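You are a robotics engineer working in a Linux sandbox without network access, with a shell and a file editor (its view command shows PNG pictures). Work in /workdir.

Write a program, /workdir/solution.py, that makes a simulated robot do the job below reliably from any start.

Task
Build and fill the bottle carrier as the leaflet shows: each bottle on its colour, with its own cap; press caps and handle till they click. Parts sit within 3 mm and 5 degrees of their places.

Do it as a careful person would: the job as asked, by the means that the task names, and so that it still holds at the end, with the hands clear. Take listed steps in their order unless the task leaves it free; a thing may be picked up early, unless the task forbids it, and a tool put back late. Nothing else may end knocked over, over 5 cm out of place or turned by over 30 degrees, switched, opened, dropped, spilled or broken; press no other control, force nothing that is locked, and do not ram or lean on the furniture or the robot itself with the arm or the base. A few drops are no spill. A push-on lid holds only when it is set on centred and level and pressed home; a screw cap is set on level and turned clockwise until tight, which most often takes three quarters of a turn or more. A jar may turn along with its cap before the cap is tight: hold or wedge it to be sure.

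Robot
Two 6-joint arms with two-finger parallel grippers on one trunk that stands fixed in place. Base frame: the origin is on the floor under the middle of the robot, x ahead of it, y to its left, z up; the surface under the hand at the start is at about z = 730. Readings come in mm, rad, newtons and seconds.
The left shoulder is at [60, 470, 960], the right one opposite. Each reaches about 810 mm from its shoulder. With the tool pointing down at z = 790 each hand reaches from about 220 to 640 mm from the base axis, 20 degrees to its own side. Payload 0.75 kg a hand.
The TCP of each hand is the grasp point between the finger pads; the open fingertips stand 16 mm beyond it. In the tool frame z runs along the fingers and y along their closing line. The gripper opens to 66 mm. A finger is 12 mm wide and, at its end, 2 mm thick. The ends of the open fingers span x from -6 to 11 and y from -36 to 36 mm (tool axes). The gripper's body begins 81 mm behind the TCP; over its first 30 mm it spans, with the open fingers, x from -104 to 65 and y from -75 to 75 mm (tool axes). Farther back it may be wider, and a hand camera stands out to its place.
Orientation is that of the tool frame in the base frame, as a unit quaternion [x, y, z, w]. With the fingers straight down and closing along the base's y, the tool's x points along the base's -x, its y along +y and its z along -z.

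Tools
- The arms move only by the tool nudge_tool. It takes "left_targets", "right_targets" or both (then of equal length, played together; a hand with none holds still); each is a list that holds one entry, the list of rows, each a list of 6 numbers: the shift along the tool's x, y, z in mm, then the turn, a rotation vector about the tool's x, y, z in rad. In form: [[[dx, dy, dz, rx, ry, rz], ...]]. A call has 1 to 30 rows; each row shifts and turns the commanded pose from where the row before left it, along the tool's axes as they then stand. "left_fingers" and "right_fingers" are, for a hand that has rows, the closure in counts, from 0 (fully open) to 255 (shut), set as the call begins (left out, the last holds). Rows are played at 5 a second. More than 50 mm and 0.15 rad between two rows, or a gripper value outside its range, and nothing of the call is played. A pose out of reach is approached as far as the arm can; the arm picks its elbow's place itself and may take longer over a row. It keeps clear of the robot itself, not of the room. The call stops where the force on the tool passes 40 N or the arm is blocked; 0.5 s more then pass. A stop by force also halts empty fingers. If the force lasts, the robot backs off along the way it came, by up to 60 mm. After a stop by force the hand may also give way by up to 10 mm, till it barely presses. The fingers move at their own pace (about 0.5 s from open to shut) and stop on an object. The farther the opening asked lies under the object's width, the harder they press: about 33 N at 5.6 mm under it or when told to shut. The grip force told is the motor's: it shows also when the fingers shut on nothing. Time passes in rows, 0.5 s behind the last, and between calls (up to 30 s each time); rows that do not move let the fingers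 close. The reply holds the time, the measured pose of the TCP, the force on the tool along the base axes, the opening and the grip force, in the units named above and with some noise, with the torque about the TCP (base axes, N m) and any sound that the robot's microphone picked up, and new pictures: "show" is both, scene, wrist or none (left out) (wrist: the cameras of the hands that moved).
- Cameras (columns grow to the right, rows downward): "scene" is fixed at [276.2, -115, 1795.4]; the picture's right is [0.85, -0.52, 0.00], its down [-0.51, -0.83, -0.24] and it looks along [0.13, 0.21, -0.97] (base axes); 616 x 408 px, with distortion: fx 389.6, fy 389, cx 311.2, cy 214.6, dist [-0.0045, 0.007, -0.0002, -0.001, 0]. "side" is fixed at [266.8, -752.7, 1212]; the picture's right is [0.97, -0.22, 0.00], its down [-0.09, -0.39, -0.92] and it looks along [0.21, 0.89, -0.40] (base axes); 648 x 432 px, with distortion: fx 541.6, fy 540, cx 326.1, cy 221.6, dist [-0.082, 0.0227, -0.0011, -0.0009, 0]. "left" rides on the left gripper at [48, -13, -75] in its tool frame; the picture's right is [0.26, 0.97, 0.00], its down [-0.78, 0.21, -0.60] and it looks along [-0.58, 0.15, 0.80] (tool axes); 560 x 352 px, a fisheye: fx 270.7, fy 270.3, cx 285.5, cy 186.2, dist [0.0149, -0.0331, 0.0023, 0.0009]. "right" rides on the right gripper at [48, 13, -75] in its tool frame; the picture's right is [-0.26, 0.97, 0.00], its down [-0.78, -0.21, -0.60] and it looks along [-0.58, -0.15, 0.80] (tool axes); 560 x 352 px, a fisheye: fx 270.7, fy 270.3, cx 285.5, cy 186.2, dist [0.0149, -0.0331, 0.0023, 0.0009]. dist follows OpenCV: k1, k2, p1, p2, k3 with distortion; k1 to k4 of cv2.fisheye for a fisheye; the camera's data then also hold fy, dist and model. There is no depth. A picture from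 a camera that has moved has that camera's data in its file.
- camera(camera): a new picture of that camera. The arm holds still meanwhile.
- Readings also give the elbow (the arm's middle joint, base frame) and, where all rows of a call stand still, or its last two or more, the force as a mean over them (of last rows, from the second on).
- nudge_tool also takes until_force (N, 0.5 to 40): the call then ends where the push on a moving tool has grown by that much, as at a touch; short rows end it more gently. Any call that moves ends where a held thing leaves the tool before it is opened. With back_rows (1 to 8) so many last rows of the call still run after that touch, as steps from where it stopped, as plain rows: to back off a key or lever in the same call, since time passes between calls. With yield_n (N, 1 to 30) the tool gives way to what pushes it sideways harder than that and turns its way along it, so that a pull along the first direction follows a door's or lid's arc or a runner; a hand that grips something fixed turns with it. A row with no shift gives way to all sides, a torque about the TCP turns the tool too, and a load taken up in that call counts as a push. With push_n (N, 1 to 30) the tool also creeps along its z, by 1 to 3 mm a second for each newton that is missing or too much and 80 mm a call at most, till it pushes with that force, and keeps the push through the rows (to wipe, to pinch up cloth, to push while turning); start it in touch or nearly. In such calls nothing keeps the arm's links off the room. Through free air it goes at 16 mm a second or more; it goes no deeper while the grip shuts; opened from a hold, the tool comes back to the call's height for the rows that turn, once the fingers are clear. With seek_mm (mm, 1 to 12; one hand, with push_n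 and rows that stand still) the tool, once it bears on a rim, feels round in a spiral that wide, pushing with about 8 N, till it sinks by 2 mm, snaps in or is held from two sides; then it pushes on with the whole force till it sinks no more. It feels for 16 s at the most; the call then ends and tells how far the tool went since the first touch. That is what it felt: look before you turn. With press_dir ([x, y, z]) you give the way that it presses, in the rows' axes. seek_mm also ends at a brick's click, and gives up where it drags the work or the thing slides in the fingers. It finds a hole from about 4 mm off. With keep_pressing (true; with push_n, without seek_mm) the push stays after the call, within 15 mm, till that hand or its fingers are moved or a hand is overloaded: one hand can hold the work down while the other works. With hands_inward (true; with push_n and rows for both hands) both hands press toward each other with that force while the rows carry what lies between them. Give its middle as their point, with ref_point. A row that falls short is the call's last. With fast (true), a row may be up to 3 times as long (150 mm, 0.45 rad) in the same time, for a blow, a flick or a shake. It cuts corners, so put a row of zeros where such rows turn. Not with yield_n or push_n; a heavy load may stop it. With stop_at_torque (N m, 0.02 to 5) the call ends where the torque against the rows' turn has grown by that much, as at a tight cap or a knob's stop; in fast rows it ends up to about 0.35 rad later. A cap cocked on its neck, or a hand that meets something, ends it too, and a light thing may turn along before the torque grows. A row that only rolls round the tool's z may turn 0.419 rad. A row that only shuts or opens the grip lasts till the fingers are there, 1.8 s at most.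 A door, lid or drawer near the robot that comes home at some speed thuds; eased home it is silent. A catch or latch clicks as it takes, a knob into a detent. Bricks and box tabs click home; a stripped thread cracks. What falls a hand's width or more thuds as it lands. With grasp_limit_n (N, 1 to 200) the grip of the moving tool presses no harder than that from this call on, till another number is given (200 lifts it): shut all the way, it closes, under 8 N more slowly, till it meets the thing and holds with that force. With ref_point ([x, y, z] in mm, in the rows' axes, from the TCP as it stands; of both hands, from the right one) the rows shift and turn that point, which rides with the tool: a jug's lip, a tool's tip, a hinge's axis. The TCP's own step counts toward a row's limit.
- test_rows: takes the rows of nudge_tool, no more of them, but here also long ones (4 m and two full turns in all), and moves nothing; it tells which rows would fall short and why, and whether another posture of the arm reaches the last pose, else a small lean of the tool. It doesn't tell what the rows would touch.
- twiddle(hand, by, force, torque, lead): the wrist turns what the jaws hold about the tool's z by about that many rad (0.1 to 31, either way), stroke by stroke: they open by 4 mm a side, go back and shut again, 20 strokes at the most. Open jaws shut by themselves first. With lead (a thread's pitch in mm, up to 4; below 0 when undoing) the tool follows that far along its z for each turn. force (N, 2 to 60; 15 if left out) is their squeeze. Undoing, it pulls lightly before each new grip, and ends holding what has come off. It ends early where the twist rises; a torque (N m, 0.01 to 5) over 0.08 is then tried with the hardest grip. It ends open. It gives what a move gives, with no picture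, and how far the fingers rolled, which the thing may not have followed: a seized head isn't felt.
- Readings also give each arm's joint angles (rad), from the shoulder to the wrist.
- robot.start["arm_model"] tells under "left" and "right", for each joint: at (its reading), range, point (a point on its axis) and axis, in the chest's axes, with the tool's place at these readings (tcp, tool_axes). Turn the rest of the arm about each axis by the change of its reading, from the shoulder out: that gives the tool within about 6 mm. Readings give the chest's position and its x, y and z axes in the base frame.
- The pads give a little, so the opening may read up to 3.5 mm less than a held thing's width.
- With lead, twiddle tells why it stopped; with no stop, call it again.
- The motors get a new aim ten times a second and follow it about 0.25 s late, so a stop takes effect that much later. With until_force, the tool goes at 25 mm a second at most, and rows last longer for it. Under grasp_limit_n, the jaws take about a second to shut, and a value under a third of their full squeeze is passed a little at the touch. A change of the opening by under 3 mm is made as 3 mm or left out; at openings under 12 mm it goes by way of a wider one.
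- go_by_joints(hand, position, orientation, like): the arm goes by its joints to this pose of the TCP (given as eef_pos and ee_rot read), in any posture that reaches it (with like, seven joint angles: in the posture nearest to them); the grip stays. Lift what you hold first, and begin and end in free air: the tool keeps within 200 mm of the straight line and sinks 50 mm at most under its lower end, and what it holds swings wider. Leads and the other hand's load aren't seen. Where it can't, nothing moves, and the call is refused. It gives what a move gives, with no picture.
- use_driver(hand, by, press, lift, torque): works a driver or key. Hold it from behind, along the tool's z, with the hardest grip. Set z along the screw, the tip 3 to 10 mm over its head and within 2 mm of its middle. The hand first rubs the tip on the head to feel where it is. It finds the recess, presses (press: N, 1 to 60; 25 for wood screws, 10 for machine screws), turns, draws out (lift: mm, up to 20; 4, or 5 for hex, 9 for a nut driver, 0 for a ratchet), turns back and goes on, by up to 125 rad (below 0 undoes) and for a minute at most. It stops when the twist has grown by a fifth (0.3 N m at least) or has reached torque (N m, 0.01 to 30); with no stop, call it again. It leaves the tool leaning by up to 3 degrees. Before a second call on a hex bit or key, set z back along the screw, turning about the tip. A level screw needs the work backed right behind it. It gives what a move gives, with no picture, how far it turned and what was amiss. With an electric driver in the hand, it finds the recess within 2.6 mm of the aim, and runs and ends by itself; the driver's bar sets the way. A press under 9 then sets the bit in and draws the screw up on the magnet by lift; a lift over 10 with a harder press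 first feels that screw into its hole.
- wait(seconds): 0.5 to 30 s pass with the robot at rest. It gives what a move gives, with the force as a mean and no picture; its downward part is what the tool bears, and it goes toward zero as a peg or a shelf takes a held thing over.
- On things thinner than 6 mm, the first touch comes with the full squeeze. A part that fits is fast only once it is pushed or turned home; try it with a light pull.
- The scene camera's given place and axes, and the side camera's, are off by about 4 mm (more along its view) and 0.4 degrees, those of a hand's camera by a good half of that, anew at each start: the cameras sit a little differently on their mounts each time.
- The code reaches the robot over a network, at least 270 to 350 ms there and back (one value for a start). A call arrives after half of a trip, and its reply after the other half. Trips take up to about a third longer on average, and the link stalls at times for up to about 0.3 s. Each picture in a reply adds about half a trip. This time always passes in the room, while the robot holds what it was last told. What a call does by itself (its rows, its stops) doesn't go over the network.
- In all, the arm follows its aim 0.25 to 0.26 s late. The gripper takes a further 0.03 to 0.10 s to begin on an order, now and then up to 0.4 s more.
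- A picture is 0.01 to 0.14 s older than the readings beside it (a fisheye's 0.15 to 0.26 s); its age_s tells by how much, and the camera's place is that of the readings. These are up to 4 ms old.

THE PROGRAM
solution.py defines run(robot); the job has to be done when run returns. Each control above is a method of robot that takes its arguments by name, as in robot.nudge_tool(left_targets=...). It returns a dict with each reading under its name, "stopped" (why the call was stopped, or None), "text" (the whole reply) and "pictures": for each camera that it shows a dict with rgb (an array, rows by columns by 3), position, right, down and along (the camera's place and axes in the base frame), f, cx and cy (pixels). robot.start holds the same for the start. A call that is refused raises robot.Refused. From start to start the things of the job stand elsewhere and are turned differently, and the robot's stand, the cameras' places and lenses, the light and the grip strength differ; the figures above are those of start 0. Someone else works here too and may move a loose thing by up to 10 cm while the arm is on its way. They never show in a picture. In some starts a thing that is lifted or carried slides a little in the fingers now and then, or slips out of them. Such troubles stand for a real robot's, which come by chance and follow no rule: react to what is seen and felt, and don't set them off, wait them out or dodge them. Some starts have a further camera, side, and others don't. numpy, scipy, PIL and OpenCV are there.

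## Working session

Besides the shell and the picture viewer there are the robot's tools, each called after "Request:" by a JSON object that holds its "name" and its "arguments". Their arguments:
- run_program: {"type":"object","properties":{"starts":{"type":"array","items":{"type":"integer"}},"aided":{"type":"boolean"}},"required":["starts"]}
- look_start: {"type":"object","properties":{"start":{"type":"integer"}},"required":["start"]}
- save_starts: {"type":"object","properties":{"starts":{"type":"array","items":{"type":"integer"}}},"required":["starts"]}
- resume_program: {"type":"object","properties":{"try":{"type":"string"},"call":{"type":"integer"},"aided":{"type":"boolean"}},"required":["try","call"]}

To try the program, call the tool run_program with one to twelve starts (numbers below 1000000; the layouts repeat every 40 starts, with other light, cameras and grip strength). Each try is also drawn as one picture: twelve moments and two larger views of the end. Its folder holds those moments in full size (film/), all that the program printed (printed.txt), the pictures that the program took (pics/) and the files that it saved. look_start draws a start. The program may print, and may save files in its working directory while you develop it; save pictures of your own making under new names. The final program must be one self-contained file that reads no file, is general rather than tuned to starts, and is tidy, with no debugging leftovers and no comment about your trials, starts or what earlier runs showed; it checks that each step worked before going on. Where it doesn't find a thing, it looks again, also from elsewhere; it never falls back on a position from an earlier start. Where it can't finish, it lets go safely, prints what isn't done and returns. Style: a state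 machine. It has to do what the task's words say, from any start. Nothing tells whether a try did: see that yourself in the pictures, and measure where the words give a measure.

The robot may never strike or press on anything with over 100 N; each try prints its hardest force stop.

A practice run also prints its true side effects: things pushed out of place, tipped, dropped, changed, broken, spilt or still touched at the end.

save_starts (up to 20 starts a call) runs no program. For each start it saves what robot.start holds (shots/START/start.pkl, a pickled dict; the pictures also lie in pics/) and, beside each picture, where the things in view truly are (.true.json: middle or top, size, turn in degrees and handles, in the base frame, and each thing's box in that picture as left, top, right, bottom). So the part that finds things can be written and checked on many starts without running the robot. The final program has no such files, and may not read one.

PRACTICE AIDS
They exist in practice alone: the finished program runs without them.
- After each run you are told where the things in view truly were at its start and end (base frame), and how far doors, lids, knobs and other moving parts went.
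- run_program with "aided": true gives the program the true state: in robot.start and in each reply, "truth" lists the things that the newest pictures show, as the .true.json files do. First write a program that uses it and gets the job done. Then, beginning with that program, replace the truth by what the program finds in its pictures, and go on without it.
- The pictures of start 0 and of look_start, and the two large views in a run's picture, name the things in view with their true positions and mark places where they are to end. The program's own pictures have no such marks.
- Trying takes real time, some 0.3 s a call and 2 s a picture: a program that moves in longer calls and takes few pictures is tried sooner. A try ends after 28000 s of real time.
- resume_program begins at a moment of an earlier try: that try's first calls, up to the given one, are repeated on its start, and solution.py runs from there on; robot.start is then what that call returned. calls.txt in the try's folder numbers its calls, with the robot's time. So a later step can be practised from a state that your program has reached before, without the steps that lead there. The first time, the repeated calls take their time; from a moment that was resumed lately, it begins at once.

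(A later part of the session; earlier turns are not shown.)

```bash
cd /workdir; cat src/i_job.py
```

```text
# ---------------------------------------------------------------------------------------------------- the job

class Job(Planner):
    """The state machine. Each state is a method that returns the name of the next.

    To begin:       wake, orient, survey, draw (as often as needed), calibrate, choose
    For each part:  choose, grasp, [hand_over], carry, insert, [centre], release, check, [press, check], choose
    To end:         choose, inspect, choose, finish, report
    On a setback:   recover, [put_down], locate, [check], choose; or abandon, finish, report
    """

    MOST_SETBACKS, MOST_ATTEMPTS, MOST_PULLS = 25, 7, 6

    def __init__(self, robot):
        super().__init__(robot, self.hear)
        self.leaflet = [self.boards[:1], self.boards[1:3], self.boards[3:], self.bottles, self.caps, [self.handle]]
        self.part = None
        self.pulls = self.setbacks = 0
        self.inspected = False
        self.state = "wake"

    def run(self):
        while self.state:
            self.step()

    def step(self):
        """Runs one state. Whatever goes wrong in it, the hands are got out of it safely."""
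        try:
            self.state = getattr(self, self.state)()
        except Exception as setback:
            print(f"{self.state}: {setback}")
            self.setbacks += 1
            ending = {"abandon": "finish", "finish": "report", "report": None}
            self.state = ending.get(self.state, "recover" if self.setbacks < self.MOST_SETBACKS else "abandon")

    def hear(self, text):
        """Notes whether the part in work has clicked home or popped off again."""
        sounds = re.findall(r"\b(snap|click|pop)", text)
        if sounds and self.part and self.part.clicks:
            self.part.done = self.part.clicked = sounds[-1] != "pop"

    # ------------------------------------------------------------------------------------------ getting ready

    def wake(self):
        """Learns where each camera sits on its hand, from the fingers in its picture."""
        for arm in self.arms:
            arm.anchor()
            arm.move(arm.raised(arm.pose(), 1000))
            arm.park()
            arm.fingers(Arm.OPEN)
            self.belief.observe(arm.hand, [arm.view()])
        return "orient"

    def orient(self):
        """Finds the carrier and calibrates both arms on it."""
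        stations = [(self.left, (500, 50), -35, 65, 380), (self.left, (560, 150), -20, 60, 330),
                    (self.right, (500, -30), 45, 65, 350), (self.right, (380, 50), 60, 70, 350)]
        for arm, target, *way in stations:
            arm.fellow.park()
            if arm.watch(np.array([*target, TABLE + 20]), *way) and self.search_carrier(arm.view()):
                self.circle_carrier(arm, 300)
                self.circle_carrier(arm.fellow, 300)
                return "survey"
        raise Setback("the carrier is not to be found")

    def survey(self):
        """Finds both trays and all parts, from as many stations as that takes."""
        right = [(490, -240, 25, 78, 420), (500, -220, 0, 65, 350), (480, -320, 0, 75, 400), (520, -140, 30, 65, 380)]
        left = [(540, 330, 0, 70, 400), (480, 270, -25, 70, 400), (380, 330, 0, 88, 400), (380, 200, -50, 80, 380),
                (420, 480, 20, 80, 350), (600, 330, -30, 55, 280), (280, 330, -60, 80, 350), (600, 240, 10, 55, 300)]
        for arm, stations, things in ((self.right, right, [self.kit]), (self.left, left, self.bottles + self.caps)):
            arm.fellow.park()
            for number, (x, y, *way) in enumerate(stations):
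                if number < 2 or not all(thing.known for thing in things):
                    if arm.watch(np.array([x, y, TABLE + 20]), *way):
                        self.take_stock(arm.view())
        return "draw"

    def draw(self):
        """Draws the carrier in by one of its walls, in as many goes as the arms need."""
        carrier, path = self.carrier, self.plan_slide()
        distance, angle = gap(carrier.pose(), path[-1])
        if distance < 18 and angle < 8:
            return "calibrate"
        self.pulls += 1
        if self.pulls > self.MOST_PULLS:
            print("draw: the carrier cannot be drawn in any farther")
            return "calibrate"
        arm, hold, path = self.plan_pull(path)
        arm.fellow.park()
        arm.fingers(40)
        if self.close_in(arm, carrier, hold, STIR) and gap(carrier.pose(), path[0])[0] <= 12:
            arm.fingers(0)
            if arm.grips(WALL):
                carrier.attach(arm.hand)
                for stretch in np.array_split(path[1:], -(-len(path) // 13)):
                    arm.move(*shift(z=1) @ stretch @ inv(carrier.local), step=20, free=False)
                carrier.attach(None)
            carrier.reset(None, upright(carrier.pose(), TABLE), spread(5, 0.1, 0.05, 3))
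            arm.fingers(30)
        arm.back_off(70)
        self.find_carrier(arm)
        return "draw"

    def calibrate(self):
        """Calibrates both arms where they are going to work."""
        for arm in self.arms:
            self.circle_carrier(arm, 210)
        return "choose"

    # ------------------------------------------------------------------------------------------ putting parts in

    def choose(self):
        """Picks the next part in the order of the leaflet, and among equals one that the fingers have room for."""
        steps = [[part for part in step if not (part.done or part.given_up)] for step in self.leaflet]
        waiting = next((step for step in steps if step), [])
        if waiting in ([], [self.handle]) and not self.inspected:
            return "inspect"
        if not waiting:
            return "finish"
        if not all(part.known for part in waiting):
            self.part = next(part for part in waiting if not part.known)
            return "locate"
        if isinstance(waiting[0], Bottle):
            waiting.sort(key=lambda part: (not part.standing(), -norm(part.pose()[:3, 3] - self.left.shoulder)))
        rooms = {}
        for part in sorted(waiting, key=lambda part: not part.fallen):
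            rooms[part] = self.plan_grasp(part)
            if rooms[part] < 0 and part.fallen:
                rooms[part] = self.plan_pick(part)
            if rooms[part] > (0.5 if part.fallen else 2.5):
                break
        self.part = part = max(rooms, key=rooms.get)
        part.attempts += 1
        if rooms[part] >= 0 and part.attempts <= self.MOST_ATTEMPTS:
            return "grasp"
        if isinstance(part, Bottle) and part.standing():
            part.given_up = True
            part.done = part.seated()
            return "choose"
        if part.attempts > self.MOST_ATTEMPTS:
            return "abandon"
        raise Setback(f"there is no room to take the {part.name}")

    def grasp(self):
        """Takes the part and lifts it. A bottle that already stands in its cell is only shifted, and a part that
        can be had only by a thin end is only brought nearer."""
        part, arm = self.part, self.part.arm
        self.inspected = False
        if arm.side * arm.fellow.pose()[1, 3] > 0:
            arm.fellow.park()
        arm.claim([part.pose() @ part.hold])
        standing = isinstance(part, Bottle) and part.standing() and not part.passing
        if standing:
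            self.take_post(part)
        arm.anchor()
        arm.fingers(part.opening())
        if not self.close_in(arm, part, part.hold, part.stir):
            raise Setback(f"the {part.name} is not as it was seen")
        arm.fingers(0)
        if not arm.grips(part.width):
            raise Setback(f"the fingers missed the {part.name}")
        part.lay, part.mishaps = shift(*-part.pose()[:3, 3]) @ part.pose(), 0
        part.taken()
        if standing:
            self.track(part, self.look(*self.arms, skip=[part]), spread(0.3), scales=(1, 8))
            arm.move(part.tool_at(np.eye(4)), free=False)
            return "centre"
        arm.move(shift(z=part.lift) @ arm.pose(), step=20)
        return "put_down" if part.width < part.girth else "hand_over" if part.passing else "carry"

    def hand_over(self):
        """Passes the part to the other hand, which takes it the way it has to go in."""
        part, giver, taker = self.part, self.part.arm, self.part.arm.fellow
        if not self.track(part, self.look(giver, skip=[part]), part.slide, giver.pads()):
            raise Setback(f"the {part.name} is not seen in the fingers")
        taker.park()
        hold, goal = self.offer(part)
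        self.track(part, self.look(giver, skip=[part]), part.slide / 2, giver.pads())
        giver.hand.loosen(spread(2.5, 2.5, 0.5, 0.5))
        taker.anchor()
        taker.fingers(part.girth + part.play)
        if not self.close_in(taker, part, hold, part.shake / 2):
            raise Setback(f"the {part.name} is not as it was seen")
        taker.fingers(0)
        if not taker.grips(part.girth):
            raise Setback(f"the fingers missed the {part.name}")
        giver.fingers(part.opening())
        part.arm, part.hold, part.goal, part.lay = taker, hold, goal, np.eye(4)
        part.width, part.passing = part.girth, False
        part.taken()
        giver.retreat(80)
        giver.park()
        return "carry"

    def carry(self):
        """Takes the part to just over its seat, finding with both cameras how it sits in the fingers. A poor fit is
        made once more."""
        part, arm = self.part, self.part.arm
        arm.claim([part.tool_at(pose) for pose in (*part.looks(), np.eye(4))])
        for number, pose in enumerate(part.looks()):
            if number == 0:
                arm.travel(arm.raised(part.tool_at(pose), 0))
                self.take_post(part)
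                arm.anchor()
            else:
                arm.move(part.tool_at(pose))
            views = self.look(*self.arms, skip=[part, part.home, self.carrier])
            if self.track(self.carrier, views, STIR / 4, enough=0.65) == 0:
                arm.back_off(60)
                self.find_carrier(arm.fellow)
                raise Setback("the carrier was not where it had been")
            if part.home is not self.carrier:
                self.track(part.home, views, spread(0.5), scales=(1,) if number else (1, 3))
            if not (fit := self.track(part, views, part.slide / (3 if number else 1), arm.pads())):
                raise Setback(f"the {part.name} is not seen in the fingers")
        if fit < part.good_fit and not part.mishaps:
            part.mishaps += 1
            return "carry"
        if isinstance(part, Bottle):
            part.local = shift(*arm.bias) @ part.local
        return "insert"

    def insert(self):
        """Lowers the part in short steps, till it is down or bears on something. One that strays from its line or
        stops before it is safely in is raised for another go."""
        def halted():
            return arm.miss()[2] >= 2.2

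        part, arm = self.part, self.part.arm
        first, *way = part.way_in()
        foot = part.local[:3, 3]
        arm.settle(part.tool_at(first), 0.8, foot)
        for pose in way:
            for push in part.pushes:
                above_rim = part.height() > part.rim
                if above_rim and not push:
                    arm.steer(foot)
                arm.drive(part.tool_at(pose), push=push)
                at_rim = above_rim and (part.height() < part.rim + 2 or halted())
                if at_rim and norm(arm.miss(foot)[:2]) > part.capture + 0.4 * part.strays:
                    part.strays += 1
                    arm.move(part.tool_at(part.looks()[-1]))
                    return "carry"
                if not halted() or part.height() < part.rest:
                    break
            if halted() and arm.force > 7 or part.height() < part.rest:
                break
        if part.height() < part.lowest:
            raise Setback(f"the {part.name} has passed by its seat")
        if part.height() > part.inside and part.mishaps < 3:
            part.mishaps += 1
            arm.move(part.tool_at(part.looks()[-1]))
            return "carry"
        if isinstance(part, Bottle) and part.height() < part.inside:
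            return "centre"
        if push:
            arm.unload()
        return "release"

    def centre(self):
        """Slides a bottle on the floor of its cell to the middle of its dot."""
        part, arm, push = self.part, self.part.arm, 0
        for attempt in range(8):
            *aside, height = part.error()[:3, 3]
            if norm(aside) < 0.6 + 0.12 * attempt and height < 1.2 + 0.15 * attempt:
                break
            push += 2 if height > 1.2 and push < 8 else 0
            arm.steer(part.local[:3, 3])
            arm.drive(part.tool_at(np.eye(4)), push=push)
        return "release"

    def release(self):
        """Lets the part go. Where a bottle then stands tells how far the cameras misjudge one in the fingers."""
        part, arm = self.part, self.part.arm
        expected = part.error()[:2, 3]
        part.let_go()
        arm.fingers(part.ajar())
        arm.back_off(60)
        self.review(part)
        if isinstance(part, Bottle) and part.standing() and part.attempts == 1:
            surprise = (inv(arm.pose()) @ self.carrier.pose())[:3, :2] @ (part.error()[:2, 3] - expected)
            arm.bias += np.clip(surprise, -1.5, 1.5) * [0.6, 0.3, 0]
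        return "check"

    def check(self):
        """A part is done when it has clicked or, if it has no click, when it is seen in its seat."""
        part = self.part
        part.done = part.clicked if part.clicks else part.seated()
        if not part.done and part.entered() and part.presses < 2 * part.attempts:
            return "press"
        if isinstance(part, Cap):
            part.home.done = part.home.seated()
        return "choose"

    def press(self):
        """Presses on the middle of the part, harder and harder till it clicks. Of a part that has no click, the
        fingertips tell how far it has gone down."""
        part, arm = self.part, self.part.arm
        part.presses += 1
        arm.fingers(part.pressing_width)
        aim = self.plan_press(part)
        arm.travel(shift(z=25) @ aim)
        arm.settle(shift(z=7) @ aim, 1)
        for push in range(0, 56 if part.clicks else 20, 4):
            arm.drive(shift(z=-1) @ aim, push=push)
            aim[2, 3] = min(aim[2, 3], arm.pose()[2, 3])
            if part.clicked or arm.force > 32:
                break
        arm.unload()
        if part.clicked:
            part.reset(part.home, part.goal, part.shake / 10)
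        elif part.clicks:
            part.loosen(part.shake / 2)
        else:
            sunk = apply(part.pose(), (0, 0, part.top)) - apply(arm.pose(), FINGERTIPS)
            part.local = shift(z=-sunk[2]) @ part.local
            part.let_go()
        arm.back_off(55)
        self.review(part)
        return "check"

    def inspect(self):
        """Looks at the filled carrier from both sides, and has what is off its place put right."""
        target = apply(self.carrier.pose(), (0, 0, 70))
        for bottle in self.bottles:
            bottle.loosen(bottle.shake / 2)
        for arm, swing in product(self.arms, (-25, 25)):
            if arm.peer(target, swing, 60, 230):
                view = arm.view()
                self.track(self.carrier, [view], STIR / 2)
                for bottle in self.bottles:
                    self.track(bottle, [view], bottle.shake / 5, scales=(1,))
        for bottle in self.bottles:
            bottle.done = bottle.seated()
        self.inspected = True
        return "choose"

    # ------------------------------------------------------------------------------------------ setbacks

    def recover(self):
        """Gets the hands out of what went wrong, and goes on with the part if it is still in the fingers."""
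        part = self.part
        if part and part.held():
            arm = part.arm
            if part.clicked:
                return "release"
            if part.passing and arm.fellow.cramped():
                arm.fellow.fingers(Arm.OPEN)
                arm.fellow.retreat(70)
            if arm.grips(part.width):
                part.mishaps += 1
                if not part.passing:
                    arm.back_off(np.clip(part.lift - part.height(), 0, part.lift))
                return "put_down" if part.mishaps > 2 else "hand_over" if part.passing else "carry"
            part.parent, part.local, part.fallen = None, None, True
            arm.back_off(70)
        elif part and part.parent is part.home:
            part.fallen = True
        if self.carrier.parent:
            self.carrier.attach(None)
        for arm in self.arms:
            if arm.cramped():
                arm.fingers(min(Arm.OPEN, arm.width + 12))
                arm.back_off(70)
        return "orient" if part is None else "choose" if part.clicked else "locate"

    def locate(self):
        """Looks for a part that is not where it should be, first round that place and then everywhere. One that has
        fallen may have upset others."""
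        part = self.part
        places = [part.middle()[:2]] if part.known else [part.arm.pose()[:2, 3]] if part.arm else []
        places += [(500, 300), (330, 20), (500, -250), (330, 450), (580, -20), (330, -400)]
        for place, swing in product(places, (0, 50, -50)):
            target = np.array([*place, TABLE + 20])
            if not (views := self.look_over(part, target, swing, 330)):
                continue
            for view in views:
                self.take_stock(view)
            shown = [view for view in views if part.known and self.belief.exposure(part, view) > 0.4]
            least = 0.7 if part.fallen or part.attempts > 1 else 0
            there = (shown and (self.track(part, shown, STIR / 4, scales=(1,)) or 0) > least
                     or part.fallen and self.landed(part, views, 0.8))
            if there or self.rummage(part, views, target, 240):
                for other in self.parts:
                    if part.fallen and other.known and not other.done and any(self.missing(other, v) for v in views):
                        self.rummage(other, views, other.middle(), 140)
                if there or self.examine(part):
                    if not part.entered():
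                        return "choose"
                    part.let_go()
                    return "check"
        return "abandon"

    def put_down(self):
        """Sets the part in the fingers down on the table, to take it afresh."""
        part, arm = self.part, self.part.arm
        spot = self.plan_rest(part)
        arm.travel(shift(z=40) @ spot)
        arm.settle(shift(z=5) @ spot, 3)
        arm.drive(shift(z=-1) @ spot, push=2)
        part.attach(None)
        part.loosen(part.shake)
        part.fallen = True
        arm.fingers(part.opening())
        arm.back_off(70)
        return "locate"

    # ------------------------------------------------------------------------------------------ the end

    def abandon(self):
        """Gives the job up, with nothing left in the fingers."""
        if self.part and self.part.held() and self.part.arm.grips(self.part.width):
            self.put_down()
        return "finish"

    def finish(self):
        """Takes the hands clear. The first may have had to wait for the second."""
        for arm in (*self.arms, self.left):
            arm.park()
        return "report"

    def report(self):
        missing = [part.name for part in self.parts if not part.done]
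        print("Not done: " + ", ".join(missing) if missing else "The carrier is built and filled.")


def run(robot):
    Job(robot).run()
```

```bash
cd /workdir; cat src/e_parts.py src/f_search.py
```

```text
# ---------------------------------------------------------------------------------------------------- parts

def ranked(holds, cost=0.0):
    """Holds in the order of preference, each with its cost."""
    return [(cost + 0.1 * rank, hold) for rank, hold in enumerate(holds)]


class Part(Body):
    """A thing to be put in. Its seat is a pose on its home, and its looks and its way in are relative to the seat.
    On that way it may bear on something from the height rim on, is safely in below inside, and is down below rest.
    If it gets below lowest, it has passed by its seat.

    Holds are the poses of a hand in which the part can be put in. Rests are the ways it may lie after a fall, each
    with its headings, and picks are the holds, each with its width, in which it is then picked up for the other hand.
    """

    turns = leans = (0,)
    clicks = False
    pushes, rest, lowest, capture = (0, 4, 8), 1.0, -np.inf, np.inf
    lift, entry = 40.0, 80.0
    good_fit = 0.76
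    stir, shake = spread(2, 0.3, 0.6, 1), spread(1.5, 1.5, 2, 1)
    slide = np.array([1.5, 0.5, 1.5, *np.radians([1.5, 3, 1])])

    def __init__(self, belief, name, shape, home, seat):
        super().__init__(belief, name, shape)
        self.home, self.seat, self.goal, self.width = home, seat, seat, self.girth
        self.arm = self.hold = self.lay = None
        self.done = self.given_up = self.clicked = self.passing = self.fallen = False
        self.attempts = self.mishaps = self.presses = self.strays = 0

    def ajar(self):
        return min(Arm.OPEN, self.width + 12)

    def opening(self):
        return self.ajar() if self.parent is self.home else min(Arm.OPEN, self.width + self.play)

    def held(self):
        return self.arm is not None and self.parent is self.arm.hand

    def taken(self):
        """Has the belief leave the part in the fingers that have just shut on it."""
        self.attach(self.arm.hand)
        self.loosen(self.shake / 2, self.arm.pads())

    def focus(self):
        """The point of the part that the other hand's camera aims at while it goes in."""
        return self.shape.skin.mean(0)

    def place(self):
        return self.home.pose() @ self.goal

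    def tool_at(self, pose):
        """The pose of the hand that has the part at this pose relative to its seat."""
        return self.place() @ pose @ inv(self.local)

    def error(self):
        """The part's pose relative to its seat, in the nearest of the turns that look alike."""
        error = inv(self.home.pose() @ self.seat) @ self.pose()
        return error @ turn("z", min(self.turns, key=lambda angle: abs(wrap(heading(error[:3, 0]) + angle))))

    def height(self):
        return self.error()[2, 3]

    def seated(self):
        error = self.error()
        *aside, above = apply(error, (0, 0, 0.6 * self.top)) - [0, 0, 0.6 * self.top]
        return norm(aside) < 2.8 and abs(above) < 2 and gap(error, np.eye(4))[1] < 5

    def entered(self):
        """Whether the part is so far in that a push would bring it home."""
        error = self.error()
        return norm(error[:2, 3]) < 4.5 and error[2, 3] < self.inside and gap(error, np.eye(4))[1] < 8

    def landings(self):
        """The poses on its home in which the part may end when it is let go over its seat."""
        return [self.goal]

    def let_go(self):
        """Has the belief leave the part where it comes to rest when the fingers open."""
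        self.attach(self.home)
        self.loosen(self.shake)


class Board(Part):
    """A divider or the plate. One lower corner goes in first and draws the carrier into line for the other.
    Its spans are where the fingers take it from edge to edge when it lies flat."""

    turns = (0, 180)
    play, pressing_width = 23.0, 0.0
    rim, drop = WALL_TOP - FLOOR, 16.0
    rests = [(turn("y", pitch) @ turn("x", lean), range(0, 360, 10))
             for pitch, lean in ((0, 90), (0, 60), (0, 120), (0, 28), (0, 152), (0, 0), (30, 90), (-30, 90), (90, 0))]

    def __init__(self, belief, name, shape, home, seat):
        self.half, self.girth, self.top = shape.skin.max(0) * [1, 2, 1]
        self.inside, self.leans = self.rim - self.drop, np.degrees([-0.5, 0.5]) * self.drop / self.half
        super().__init__(belief, name, shape, home, seat)
        self.picks = [(shift(x, 0, z) @ turn("x", 90) @ fingertips((0, 0, 0), yaw + flip, tilt, 2.2 - abs(tilt) / 12),
                       width) for x, z, yaw, width in self.spans for flip in (0, 180) for tilt in (0, 15, -15, 30, -30)]
        self.picks += [(fingertips((side * (self.half - 14), 0, z), yaw, tilt), self.girth)
                       for side, z, yaw, tilt in product((-1, 1), (14, self.top - 14), (0, 180), range(0, 360, 30))
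                       if (z == 14) == (90 <= tilt <= 270)]

    def leaning(self, offset, height, drop):
        """The board with its leading corner at this height, shifted that way and so much below the other."""
        lean = turn("y", np.degrees(np.arcsin(drop / 2 / self.half)))
        return shift(self.half + offset, 0, height) @ lean @ shift(-self.half)

    def looks(self):
        return [self.leaning(-2.5, self.top + 12, self.drop), self.leaning(-2.5, self.rim + 9, self.drop)]

    def way_in(self):
        drop, caught = self.drop, self.rim - self.drop / 2
        steps = ((-2.5, self.rim + 4, drop), (-2.5, caught, drop), (1.5, caught, drop), (1.5, caught - 1, drop / 2),
                 (1.4, caught - 4, 0), (1, caught - 11, 0), (0.6, caught / 3, 0), (0.6, 0.5, 0))
        return [self.leaning(*step) for step in steps]

    def landings(self):
        """A board may also stick with one corner in: its lower edge lies on one rim and its side leans on the other."""
        depths = self.rim * np.array([0.4, 0.7, 0.9, 0.99])
        sines = np.sin(np.arcsin(depths / self.half) / 2)
        poses = map(self.leaning, -2 * self.half * sines ** 2, self.rim - depths, 2 * self.half * sines)
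        cocked = [turn("z", angle) @ pose @ turn("z", -angle) for pose in poses for angle in (0, 180)]
        return [self.goal, *self.goal @ cocked]

    def let_go(self):
        if self.entered() and self.height() < 4:
            self.reset(self.home, self.goal, spread(0.8, 1, 1, 0.5))
        else:
            super().let_go()


class LongDivider(Board):
    """In the tray the handle stands close by it, so it is taken near one end, with the hand leaning away."""

    holds = ranked(fingertips((x, 0, 38), 180, tilt) for x, tilt in ((62, 48), (66, 52), (68, 58), (10, 0), (10, 15)))
    spans = [(x, 30, 0, 60) for x in (0, -12, 12, -55, 55, -76, 76)]

    def __init__(self, belief, carrier):
        super().__init__(belief, "long divider", board_shape(186, 5, 60, GROOVES, (53, 31)), carrier, shift(z=FLOOR))


class ShortDivider(Board):
    holds = ranked(fingertips((22, 0, 38), yaw, tilt) for tilt in (0, 10, 20, 30) for yaw in (180, 0))
    spans = [(x, 30, 0, 60) for x in (-24, 24)]

    def __init__(self, belief, carrier, groove):
        super().__init__(belief, "short divider", board_shape(126, 5, 60, (0,), (5, 29)), carrier,
                         shift(groove, 0, FLOOR) @ turn("z", 90))


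class Plate(Board):
    """The plate finds its slot by sliding down the wall, with the leading corner turned against it."""

    rim, drop = 25.0, 10.0
    holds = ranked(fingertips((0, 0, 44), yaw, tilt) for tilt in (0, 10, 20, 30) for yaw in (180, 0))
    spans = [(0, 17, 90, 50)]

    def __init__(self, belief, carrier):
        super().__init__(belief, "name plate", plate_shape(), carrier, shift(0, -74.5, 12))

    @property
    def turns(self):
        return (0, 180) if self.fallen else (0,)

    def looks(self):
        return [shift(y=-3.5 * self.goal[1, 1]) @ pose for pose in super().looks()]

    def way_in(self):
        side, way = self.goal[1, 1], super().way_in()
        skew = shift(self.half - self.mishaps, side * self.mishaps) @ turn("z", 4 * side) @ shift(-self.half)
        return [shift(y=1.5 * side) @ pose for pose in (*skew @ way[:2], *way[2:])]


class Round(Part):
    turns = tuple(range(0, 360, 15))
    stir = spread(2)

    def loosen(self, doubt, axes=None):
        """A turn about the part's own axis makes no difference."""
        super().loosen(doubt, axes)
        spin = self.span.stop - 1
        self.belief.cov[spin] = self.belief.cov[:, spin] = 0

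    def error(self):
        error = inv(self.home.pose() @ self.seat) @ self.pose()
        return error @ turn("z", -heading(error[:3, 0]))


class Bottle(Round):
    girth, play = 50.0, 12.0
    lift, entry = 110.0, 80.0
    pushes, rim, inside = (0, 3), 3.0, 8.0
    good_fit = 0.65
    shake = spread(1)
    holds = ranked(fingertips((0, 0, height), 0, tilt) for height in (59, 67) for tilt in (0, 8, 14, 18, 22, 26, 30))
    rests = [(np.eye(4), (0,)), *((turn("y", lean), range(0, 360, 15)) for lean in (90, 60, 30))]
    picks = [(fingertips((0, 0, height), 0, side * tilt, 8), 50.0)
             for height, tilt, side in product((32, 18), (90, 75, 105, 60, 120, 135), (1, -1))]

    def __init__(self, belief, colour, carrier):
        super().__init__(belief, colour + " bottle", bottle_shape(colour), carrier, shift(*DOTS[colour], FLOOR))

    def pieces(self):
        return self.load()

    def seated(self):
        """A bottle has to be the nearer to its place, the more work is still to come that may shift it."""
        closed = any(isinstance(body, Handle) for body in self.home.load())
        slack = (2.4 if closed else 1.8 if len(self.load()) > 1 else 1.4) + 0.2 * self.attempts
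        return self.standing() and norm(self.error()[:2, 3]) < (3 if self.given_up else min(slack, 3))

    def standing(self):
        error = self.error()
        return norm(error[:2, 3]) < 9 and abs(error[2, 3]) < 3 and slant(error) < 4

    def entered(self):
        return False

    def let_go(self):
        self.attach(self.home)
        if abs(self.height()) < 5:
            self.reset(self.home, upright(self.local, FLOOR), self.shake)
        else:
            self.loosen(spread(2, 2, 3))

    def looks(self):
        return [shift(z=75), shift(z=25)]

    def way_in(self):
        return [shift(z=z) for z in (7, 3, 0)]


class Cap(Round):
    girth, play, pressing_width = 2 * CAP_RADIUS, 17.4, 16.0
    clicks = True
    top, entry, rim, inside, rest, capture = CAP_TOP, 45.0, 9.0, 7.5, 5.5, 2.0
    shake = spread(1.2, 1.2, 0.6)
    slide = np.array([1.5, 0.5, 1.5, *np.radians([0.4, 0.7, 0.4])])
    holds = (ranked(fingertips((0, 0, 3.5 + tilt / 10), 0, tilt) for tilt in (0, 6, 12, 18, 24, 30))
             + ranked((fingertips((0, 0, 9 + tilt / 10), 0, tilt) for tilt in (0, 6, 12, 18)), 3.4))
    rests = [(np.eye(4), (0,)), (turn("y", 30), range(0, 360, 45)), (turn("y", 90), range(0, 180, 20))]
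    picks = [(fingertips((0, 0, CAP_TOP / 2), 0, tilt, 4), 2 * CAP_RADIUS)
             for tilt in (165, -165, 150, -150, 180, 135, -135, 120, -120, 105, -105, 90, -90, 75, -75)]

    def __init__(self, belief, colour, bottle):
        super().__init__(belief, colour + " cap", cap_shape(colour), bottle, shift(z=96.5))

    def let_go(self):
        if norm(self.error()[:2, 3]) < 8 and self.height() < self.inside:
            bottle = self.home
            bottle.reset(bottle.home, bottle.local @ shift(*self.error()[:2, 3] / 2), bottle.shake)
            self.reset(bottle, shift(z=1) @ self.seat, spread(0.25, 1, 0.8))
        else:
            super().let_go()

    def mistaken(self, view):
        """Whether the picture shows the cap the other way up than believed, which is then put right. Both ends have
        the same outline, but the top is evenly lit and the hollow is not."""
        sight = unit(apply(inv(self.pose()), view.camera.pose()[:3, 3]) - [0, 0, CAP_TOP / 2])
        end = CAP_TOP * (sight[2] > 0)
        face = apply(self.pose(), np.vstack([circle((0, 0, end), radius, radius + 3) for radius in (3, 7, 10, 13)]))
        pixels = view.pixels(face[self.belief.visible(view, face, self, solid=False)])
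        if abs(sight[2]) < 0.6 or len(pixels) < 25:
            return False
        shades, ramp = sample(view.hsv[..., 2], pixels[None])[0], np.c_[pixels, np.ones(len(pixels))]
        hollow = (shades - ramp @ np.linalg.lstsq(ramp, shades)[0]).std() > 0.06 * shades.mean()
        if hollow != (sight[2] > 0):
            return False
        self.reset(self.parent, self.local @ shift(z=CAP_TOP) @ turn("x", 180), self.shake)
        return True

    def looks(self):
        return [shift(*(-28 * self.hold[:2, 0]), 45), shift(z=22)]

    def way_in(self):
        return [shift(z=z) for z in (17, 13.5, 10.5, 7.5, 4.5, 2)]


class Handle(Part):
    turns = (0, 180)
    girth, play, pressing_width = 18.8, 31.2, 40.0
    clicks = True
    lift, entry, rim, inside, rest, lowest, capture = 45.0, 60.0, 23.5, 22.0, -3.5, -3.5, 3.0
    top = HANDLE_HEIGHT + 9
    shake = spread(1.5, 1.5, 1.5, 1)
    holds = ranked(shift(z=HANDLE_HEIGHT) @ turn("x", side * tilt) @ pointing((0, 0, 3), 0)
                   for tilt in (0, 12, 20, 26, 32, 38) for side in (-1, 1))
    rests = [(turn("x", lean), range(0, 360, 8)) for lean in (88, 68, 108, 45, 0)]
    picks = [(shift(x, 0, HANDLE_HEIGHT) @ turn("x", roll) @ fingertips((0, 0, 0), yaw, tilt, 6 - abs(tilt) / 12), 18.8)
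             for tilt, roll, x, yaw in product((0, 20, -20), (90, 105, 75, 60), (-38, 38), (0, 180))]
    picks += [(shift(x, 0, z) @ turn("x", 90) @ fingertips((0, 0, 0), yaw, tilt, 3 - abs(tilt) / 12), 7.4)
              for tilt, z, x, yaw in product((0, 25, -25), (105, 70), (-SOCKET_X, SOCKET_X), (90, -90))]

    def __init__(self, belief, carrier):
        super().__init__(belief, "handle", handle_shape(), carrier, shift(z=24.3))

    def focus(self):
        return 0, 0, 35

    def looks(self):
        return [shift(z=56), shift(z=41)]

    def way_in(self):
        return [shift(z=z) for z in (35, 31, 27, 23, 18, 12, 6, 0, -6)]


# ---------------------------------------------------------------------------------------------------- searching

FARTHEST = 670.0  # beyond this x the arms cannot pick anything up


def placed(points, poses):
    return points @ poses[:, :3, :3].swapaxes(1, 2) + poses[:, None, :3, 3]


def grid(x, y, step, heights, yaws=(0,)):
    """Upright poses all over a patch of the table."""
    cells = np.array(list(product(np.arange(*x, step), np.arange(*y, step), heights)))
    poses = np.repeat([turn("z", yaw) for yaw in yaws], len(cells), 0)
    poses[:, :3, 3] = np.tile(cells, (len(yaws), 1))
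    return poses


def peaks(body, poses, merits, count, apart, least):
    """The best poses of the body that are so far apart."""
    corners = body.shape.skin[:: len(body.shape.skin) // 4]
    marks = placed(np.r_[corners * [0, 0, 1] if isinstance(body, Round) else corners, [(0, 0, 30)]], poses)
    merits, best = merits.copy(), []
    while len(best) < count and merits.max(initial=0) > least:
        best.append(merits.argmax())
        merits[norm(marks - marks[best[-1]], axis=2).max(1) < apart] = 0
    return poses[best]


class Clues:
    """What one picture says for and against each of very many poses of a body."""

    def __init__(self, view, body):
        self.view, self.body, self.shape, self.belief = view, body, body.shape, body.belief
        self.eye = view.camera.pose()[:3, 3]
        self.colours = {name: cv2.GaussianBlur(view.colour(name), (0, 0), 2) for name, _, _ in body.shape.patches}
        self.unexplained = np.ones(view.grain.shape[:2], np.float32)
        for other in self.belief.solids():
            sighting = Sighting(view, other)
            for pixel, (x, y) in zip(sighting.pixels(sighting.points), 3 * sighting.normals):
                cv2.line(self.unexplained, *np.round([pixel + (y, -x), pixel - (y, -x)]).astype(int), 0, 4)
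        self.edges = {blur: smear(view.grain * self.unexplained[..., None], blur) for blur in (3.5, 2.0)}

    def in_sight(self, points):
        """Which points the picture shows, and not in front of a larger thing of the body's colour."""
        shown = self.belief.visible(self.view, points, self.body, solid=False)
        for other in self.belief.solids():
            if self.shape.colour and other.shape.colour == self.shape.colour:
                if other.shape.bounds()[1] > self.shape.bounds()[1]:
                    back = inv(other.pose())
                    shown &= ~other.shape.hides(apply(back, self.eye), apply(back, 2 * points - self.eye), 10)
        return shown

    def plain(self, poses):
        """At which poses most of the body shows. A flat one must not be seen edge-on, as any line would suit it."""
        middle = self.shape.bounds()[0]
        core = placed(0.7 * self.shape.skin[:: len(self.shape.skin) // 24] + 0.3 * middle, poses)
        facing = abs((unit(placed(middle[None], poses)[:, 0] - self.eye) * poses[:, :3, 1]).sum(1))
        shown = self.in_sight(core.reshape(-1, 3)).reshape(len(poses), -1).mean(1) > 0.5
        return shown & (isinstance(self.body, Round) | (facing > 0.2))

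    def tint(self, poses):
        """How well the colours suit each pose."""
        return sum(weight * sample(self.colours[name], self.view.pixels(placed(points, poses))).mean(1)
                   for name, points, weight in self.shape.patches)

    def contour(self, poses, blur, count):
        """How well so many points of the outline suit the edges that no other body explains."""
        relative = (inv(self.view.camera.pose()) @ poses).astype(np.float32)
        points, directions = self.shape.sketch(inv(relative)[:, :3, 3], count)
        pixels = self.view.project(placed(points, relative))
        x, y = np.moveaxis(unit(self.view.project(placed(points + directions, relative)) - pixels), -1, 0)
        agreement = (sample(self.edges[blur], pixels) * np.dstack([y * y - x * x, -2 * x * y])).sum(2)
        return np.clip(agreement, -0.1, 0.35).mean(1)

    def own_points(self):
        """For each point of the outline at the believed pose, whether no other body explains it."""
        sighting = Sighting(self.view, self.body)
        return sample(self.unexplained, sighting.pixels(sighting.points)[None])[0]

    def by_colour(self, poses):
        """The likeliest of the poses, by their colours alone."""
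        blocks = [block[self.in_sight(placed(self.shape.bounds()[0][None], block)[:, 0])]
                  for block in np.array_split(poses, len(poses) // 8000 + 1)]
        poses, merits = np.concatenate(blocks), np.concatenate([self.tint(block) for block in blocks])
        likely = merits > merits.max(initial=0) / 3
        return peaks(self.body, poses[likely], merits[likely], 3, 30, 0.1)


class Rummage:
    """The search in several pictures at once for a part that may lie in any way."""

    def __init__(self, views, part):
        self.part, self.belief = part, part.belief
        self.middle, self.radius = part.shape.bounds()
        self.clues = [Clues(view, part) for view in views]

    def spots(self, place, reach):
        """Spots in view within reach of a place, on the table or on other things."""
        step = min(self.radius / 5, 10)
        spots = grid(*(place[:2, None] + [-reach, reach]), step, TABLE + np.array([3, 28, 52, 68, 108]))
        above = self.belief.distance(spots[:, :3, 3] + [0, 0, 8])
        spots = spots[(above > -4) & (above < 16 + self.radius / 5) & (spots[:, 0, 3] < FARTHEST)]
        return spots[np.any([clues.in_sight(spots[:, :3, 3] + [0, 0, self.radius / 3]) for clues in self.clues], 0)]

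    def merits(self, poses, blur, count):
        return sum(clues.contour(poses, blur, count) + 0.3 * clues.tint(poses) for clues in self.clues)

    def plausible(self, poses):
        """Which poses are within reach and in plain view, bear on something and do not reach far into it."""
        points = placed(self.part.shape.skin[:: len(self.part.shape.skin) // 24], poses)
        gaps = self.belief.distance(points.reshape(-1, 3), self.part.load()).reshape(len(poses), -1).min(1)
        plain = np.any([clues.plain(poses) for clues in self.clues], 0)
        return plain & (points[..., 0].mean(1) < FARTHEST) & (gaps > -14) & (gaps < 20)

    def sift(self, spots, rest, yaws):
        """The poses, of those in which the part rests so on one of the spots, that suit a rough outline best."""
        points = apply(rest, self.part.shape.skin)
        foot = *(points.min(0) + points.max(0))[:2] / 2, points[:, 2].min()
        blocks = [spots @ (turn("z", yaw) @ inv(shift(*foot)) @ rest) for yaw in yaws]
        merits = np.concatenate([self.merits(block, 3.5, 28) for block in blocks])
        best = np.argsort(-merits)[:3000]
        poses = np.concatenate(blocks)[best]
        return peaks(self.part, poses, merits[best] * self.plausible(poses), 60, self.radius / 4, 0.05)

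    def polish(self, poses):
        """Lets the poses wander to where they suit better, and returns the best few."""
        for blur, size in ((3.5, 1), (3.5, 0.6), (2.0, 0.4), (2.0, 0.25), (2.0, 0.15)):
            steps = size * spread(6, 6, 8, 8) * self.belief.random.standard_normal((60, 6))
            nudges = shift(*self.middle) @ np.array([np.eye(4), *map(screw, steps)]) @ shift(*-self.middle)
            merits = np.array([self.merits(poses @ nudge, blur, 60) for nudge in nudges])
            poses = poses @ nudges[merits.argmax(0)]
        count = 2 + 9 // len(self.part.rests)
        return peaks(self.part, poses, merits.max(0) * self.plausible(poses), count, self.radius / 5, 0.1)

    def likeliest(self, place, reach):
        """The likeliest poses within reach of a place, for each way in which the part may rest."""
        spots = self.spots(place, reach)
        sifted = [self.sift(spots, *rest) for rest in self.part.rests if len(spots)]
        return [pose for poses in sifted if len(poses) for pose in self.polish(poses)]

    def evidence(self):
        """How many points of the outline speak for the part's believed pose."""
        own = np.concatenate([clues.own_points() for clues in self.clues])
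        return own.sum() * (2 * own.sum() > len(own) and self.plausible(self.part.pose()[None])[0])
```

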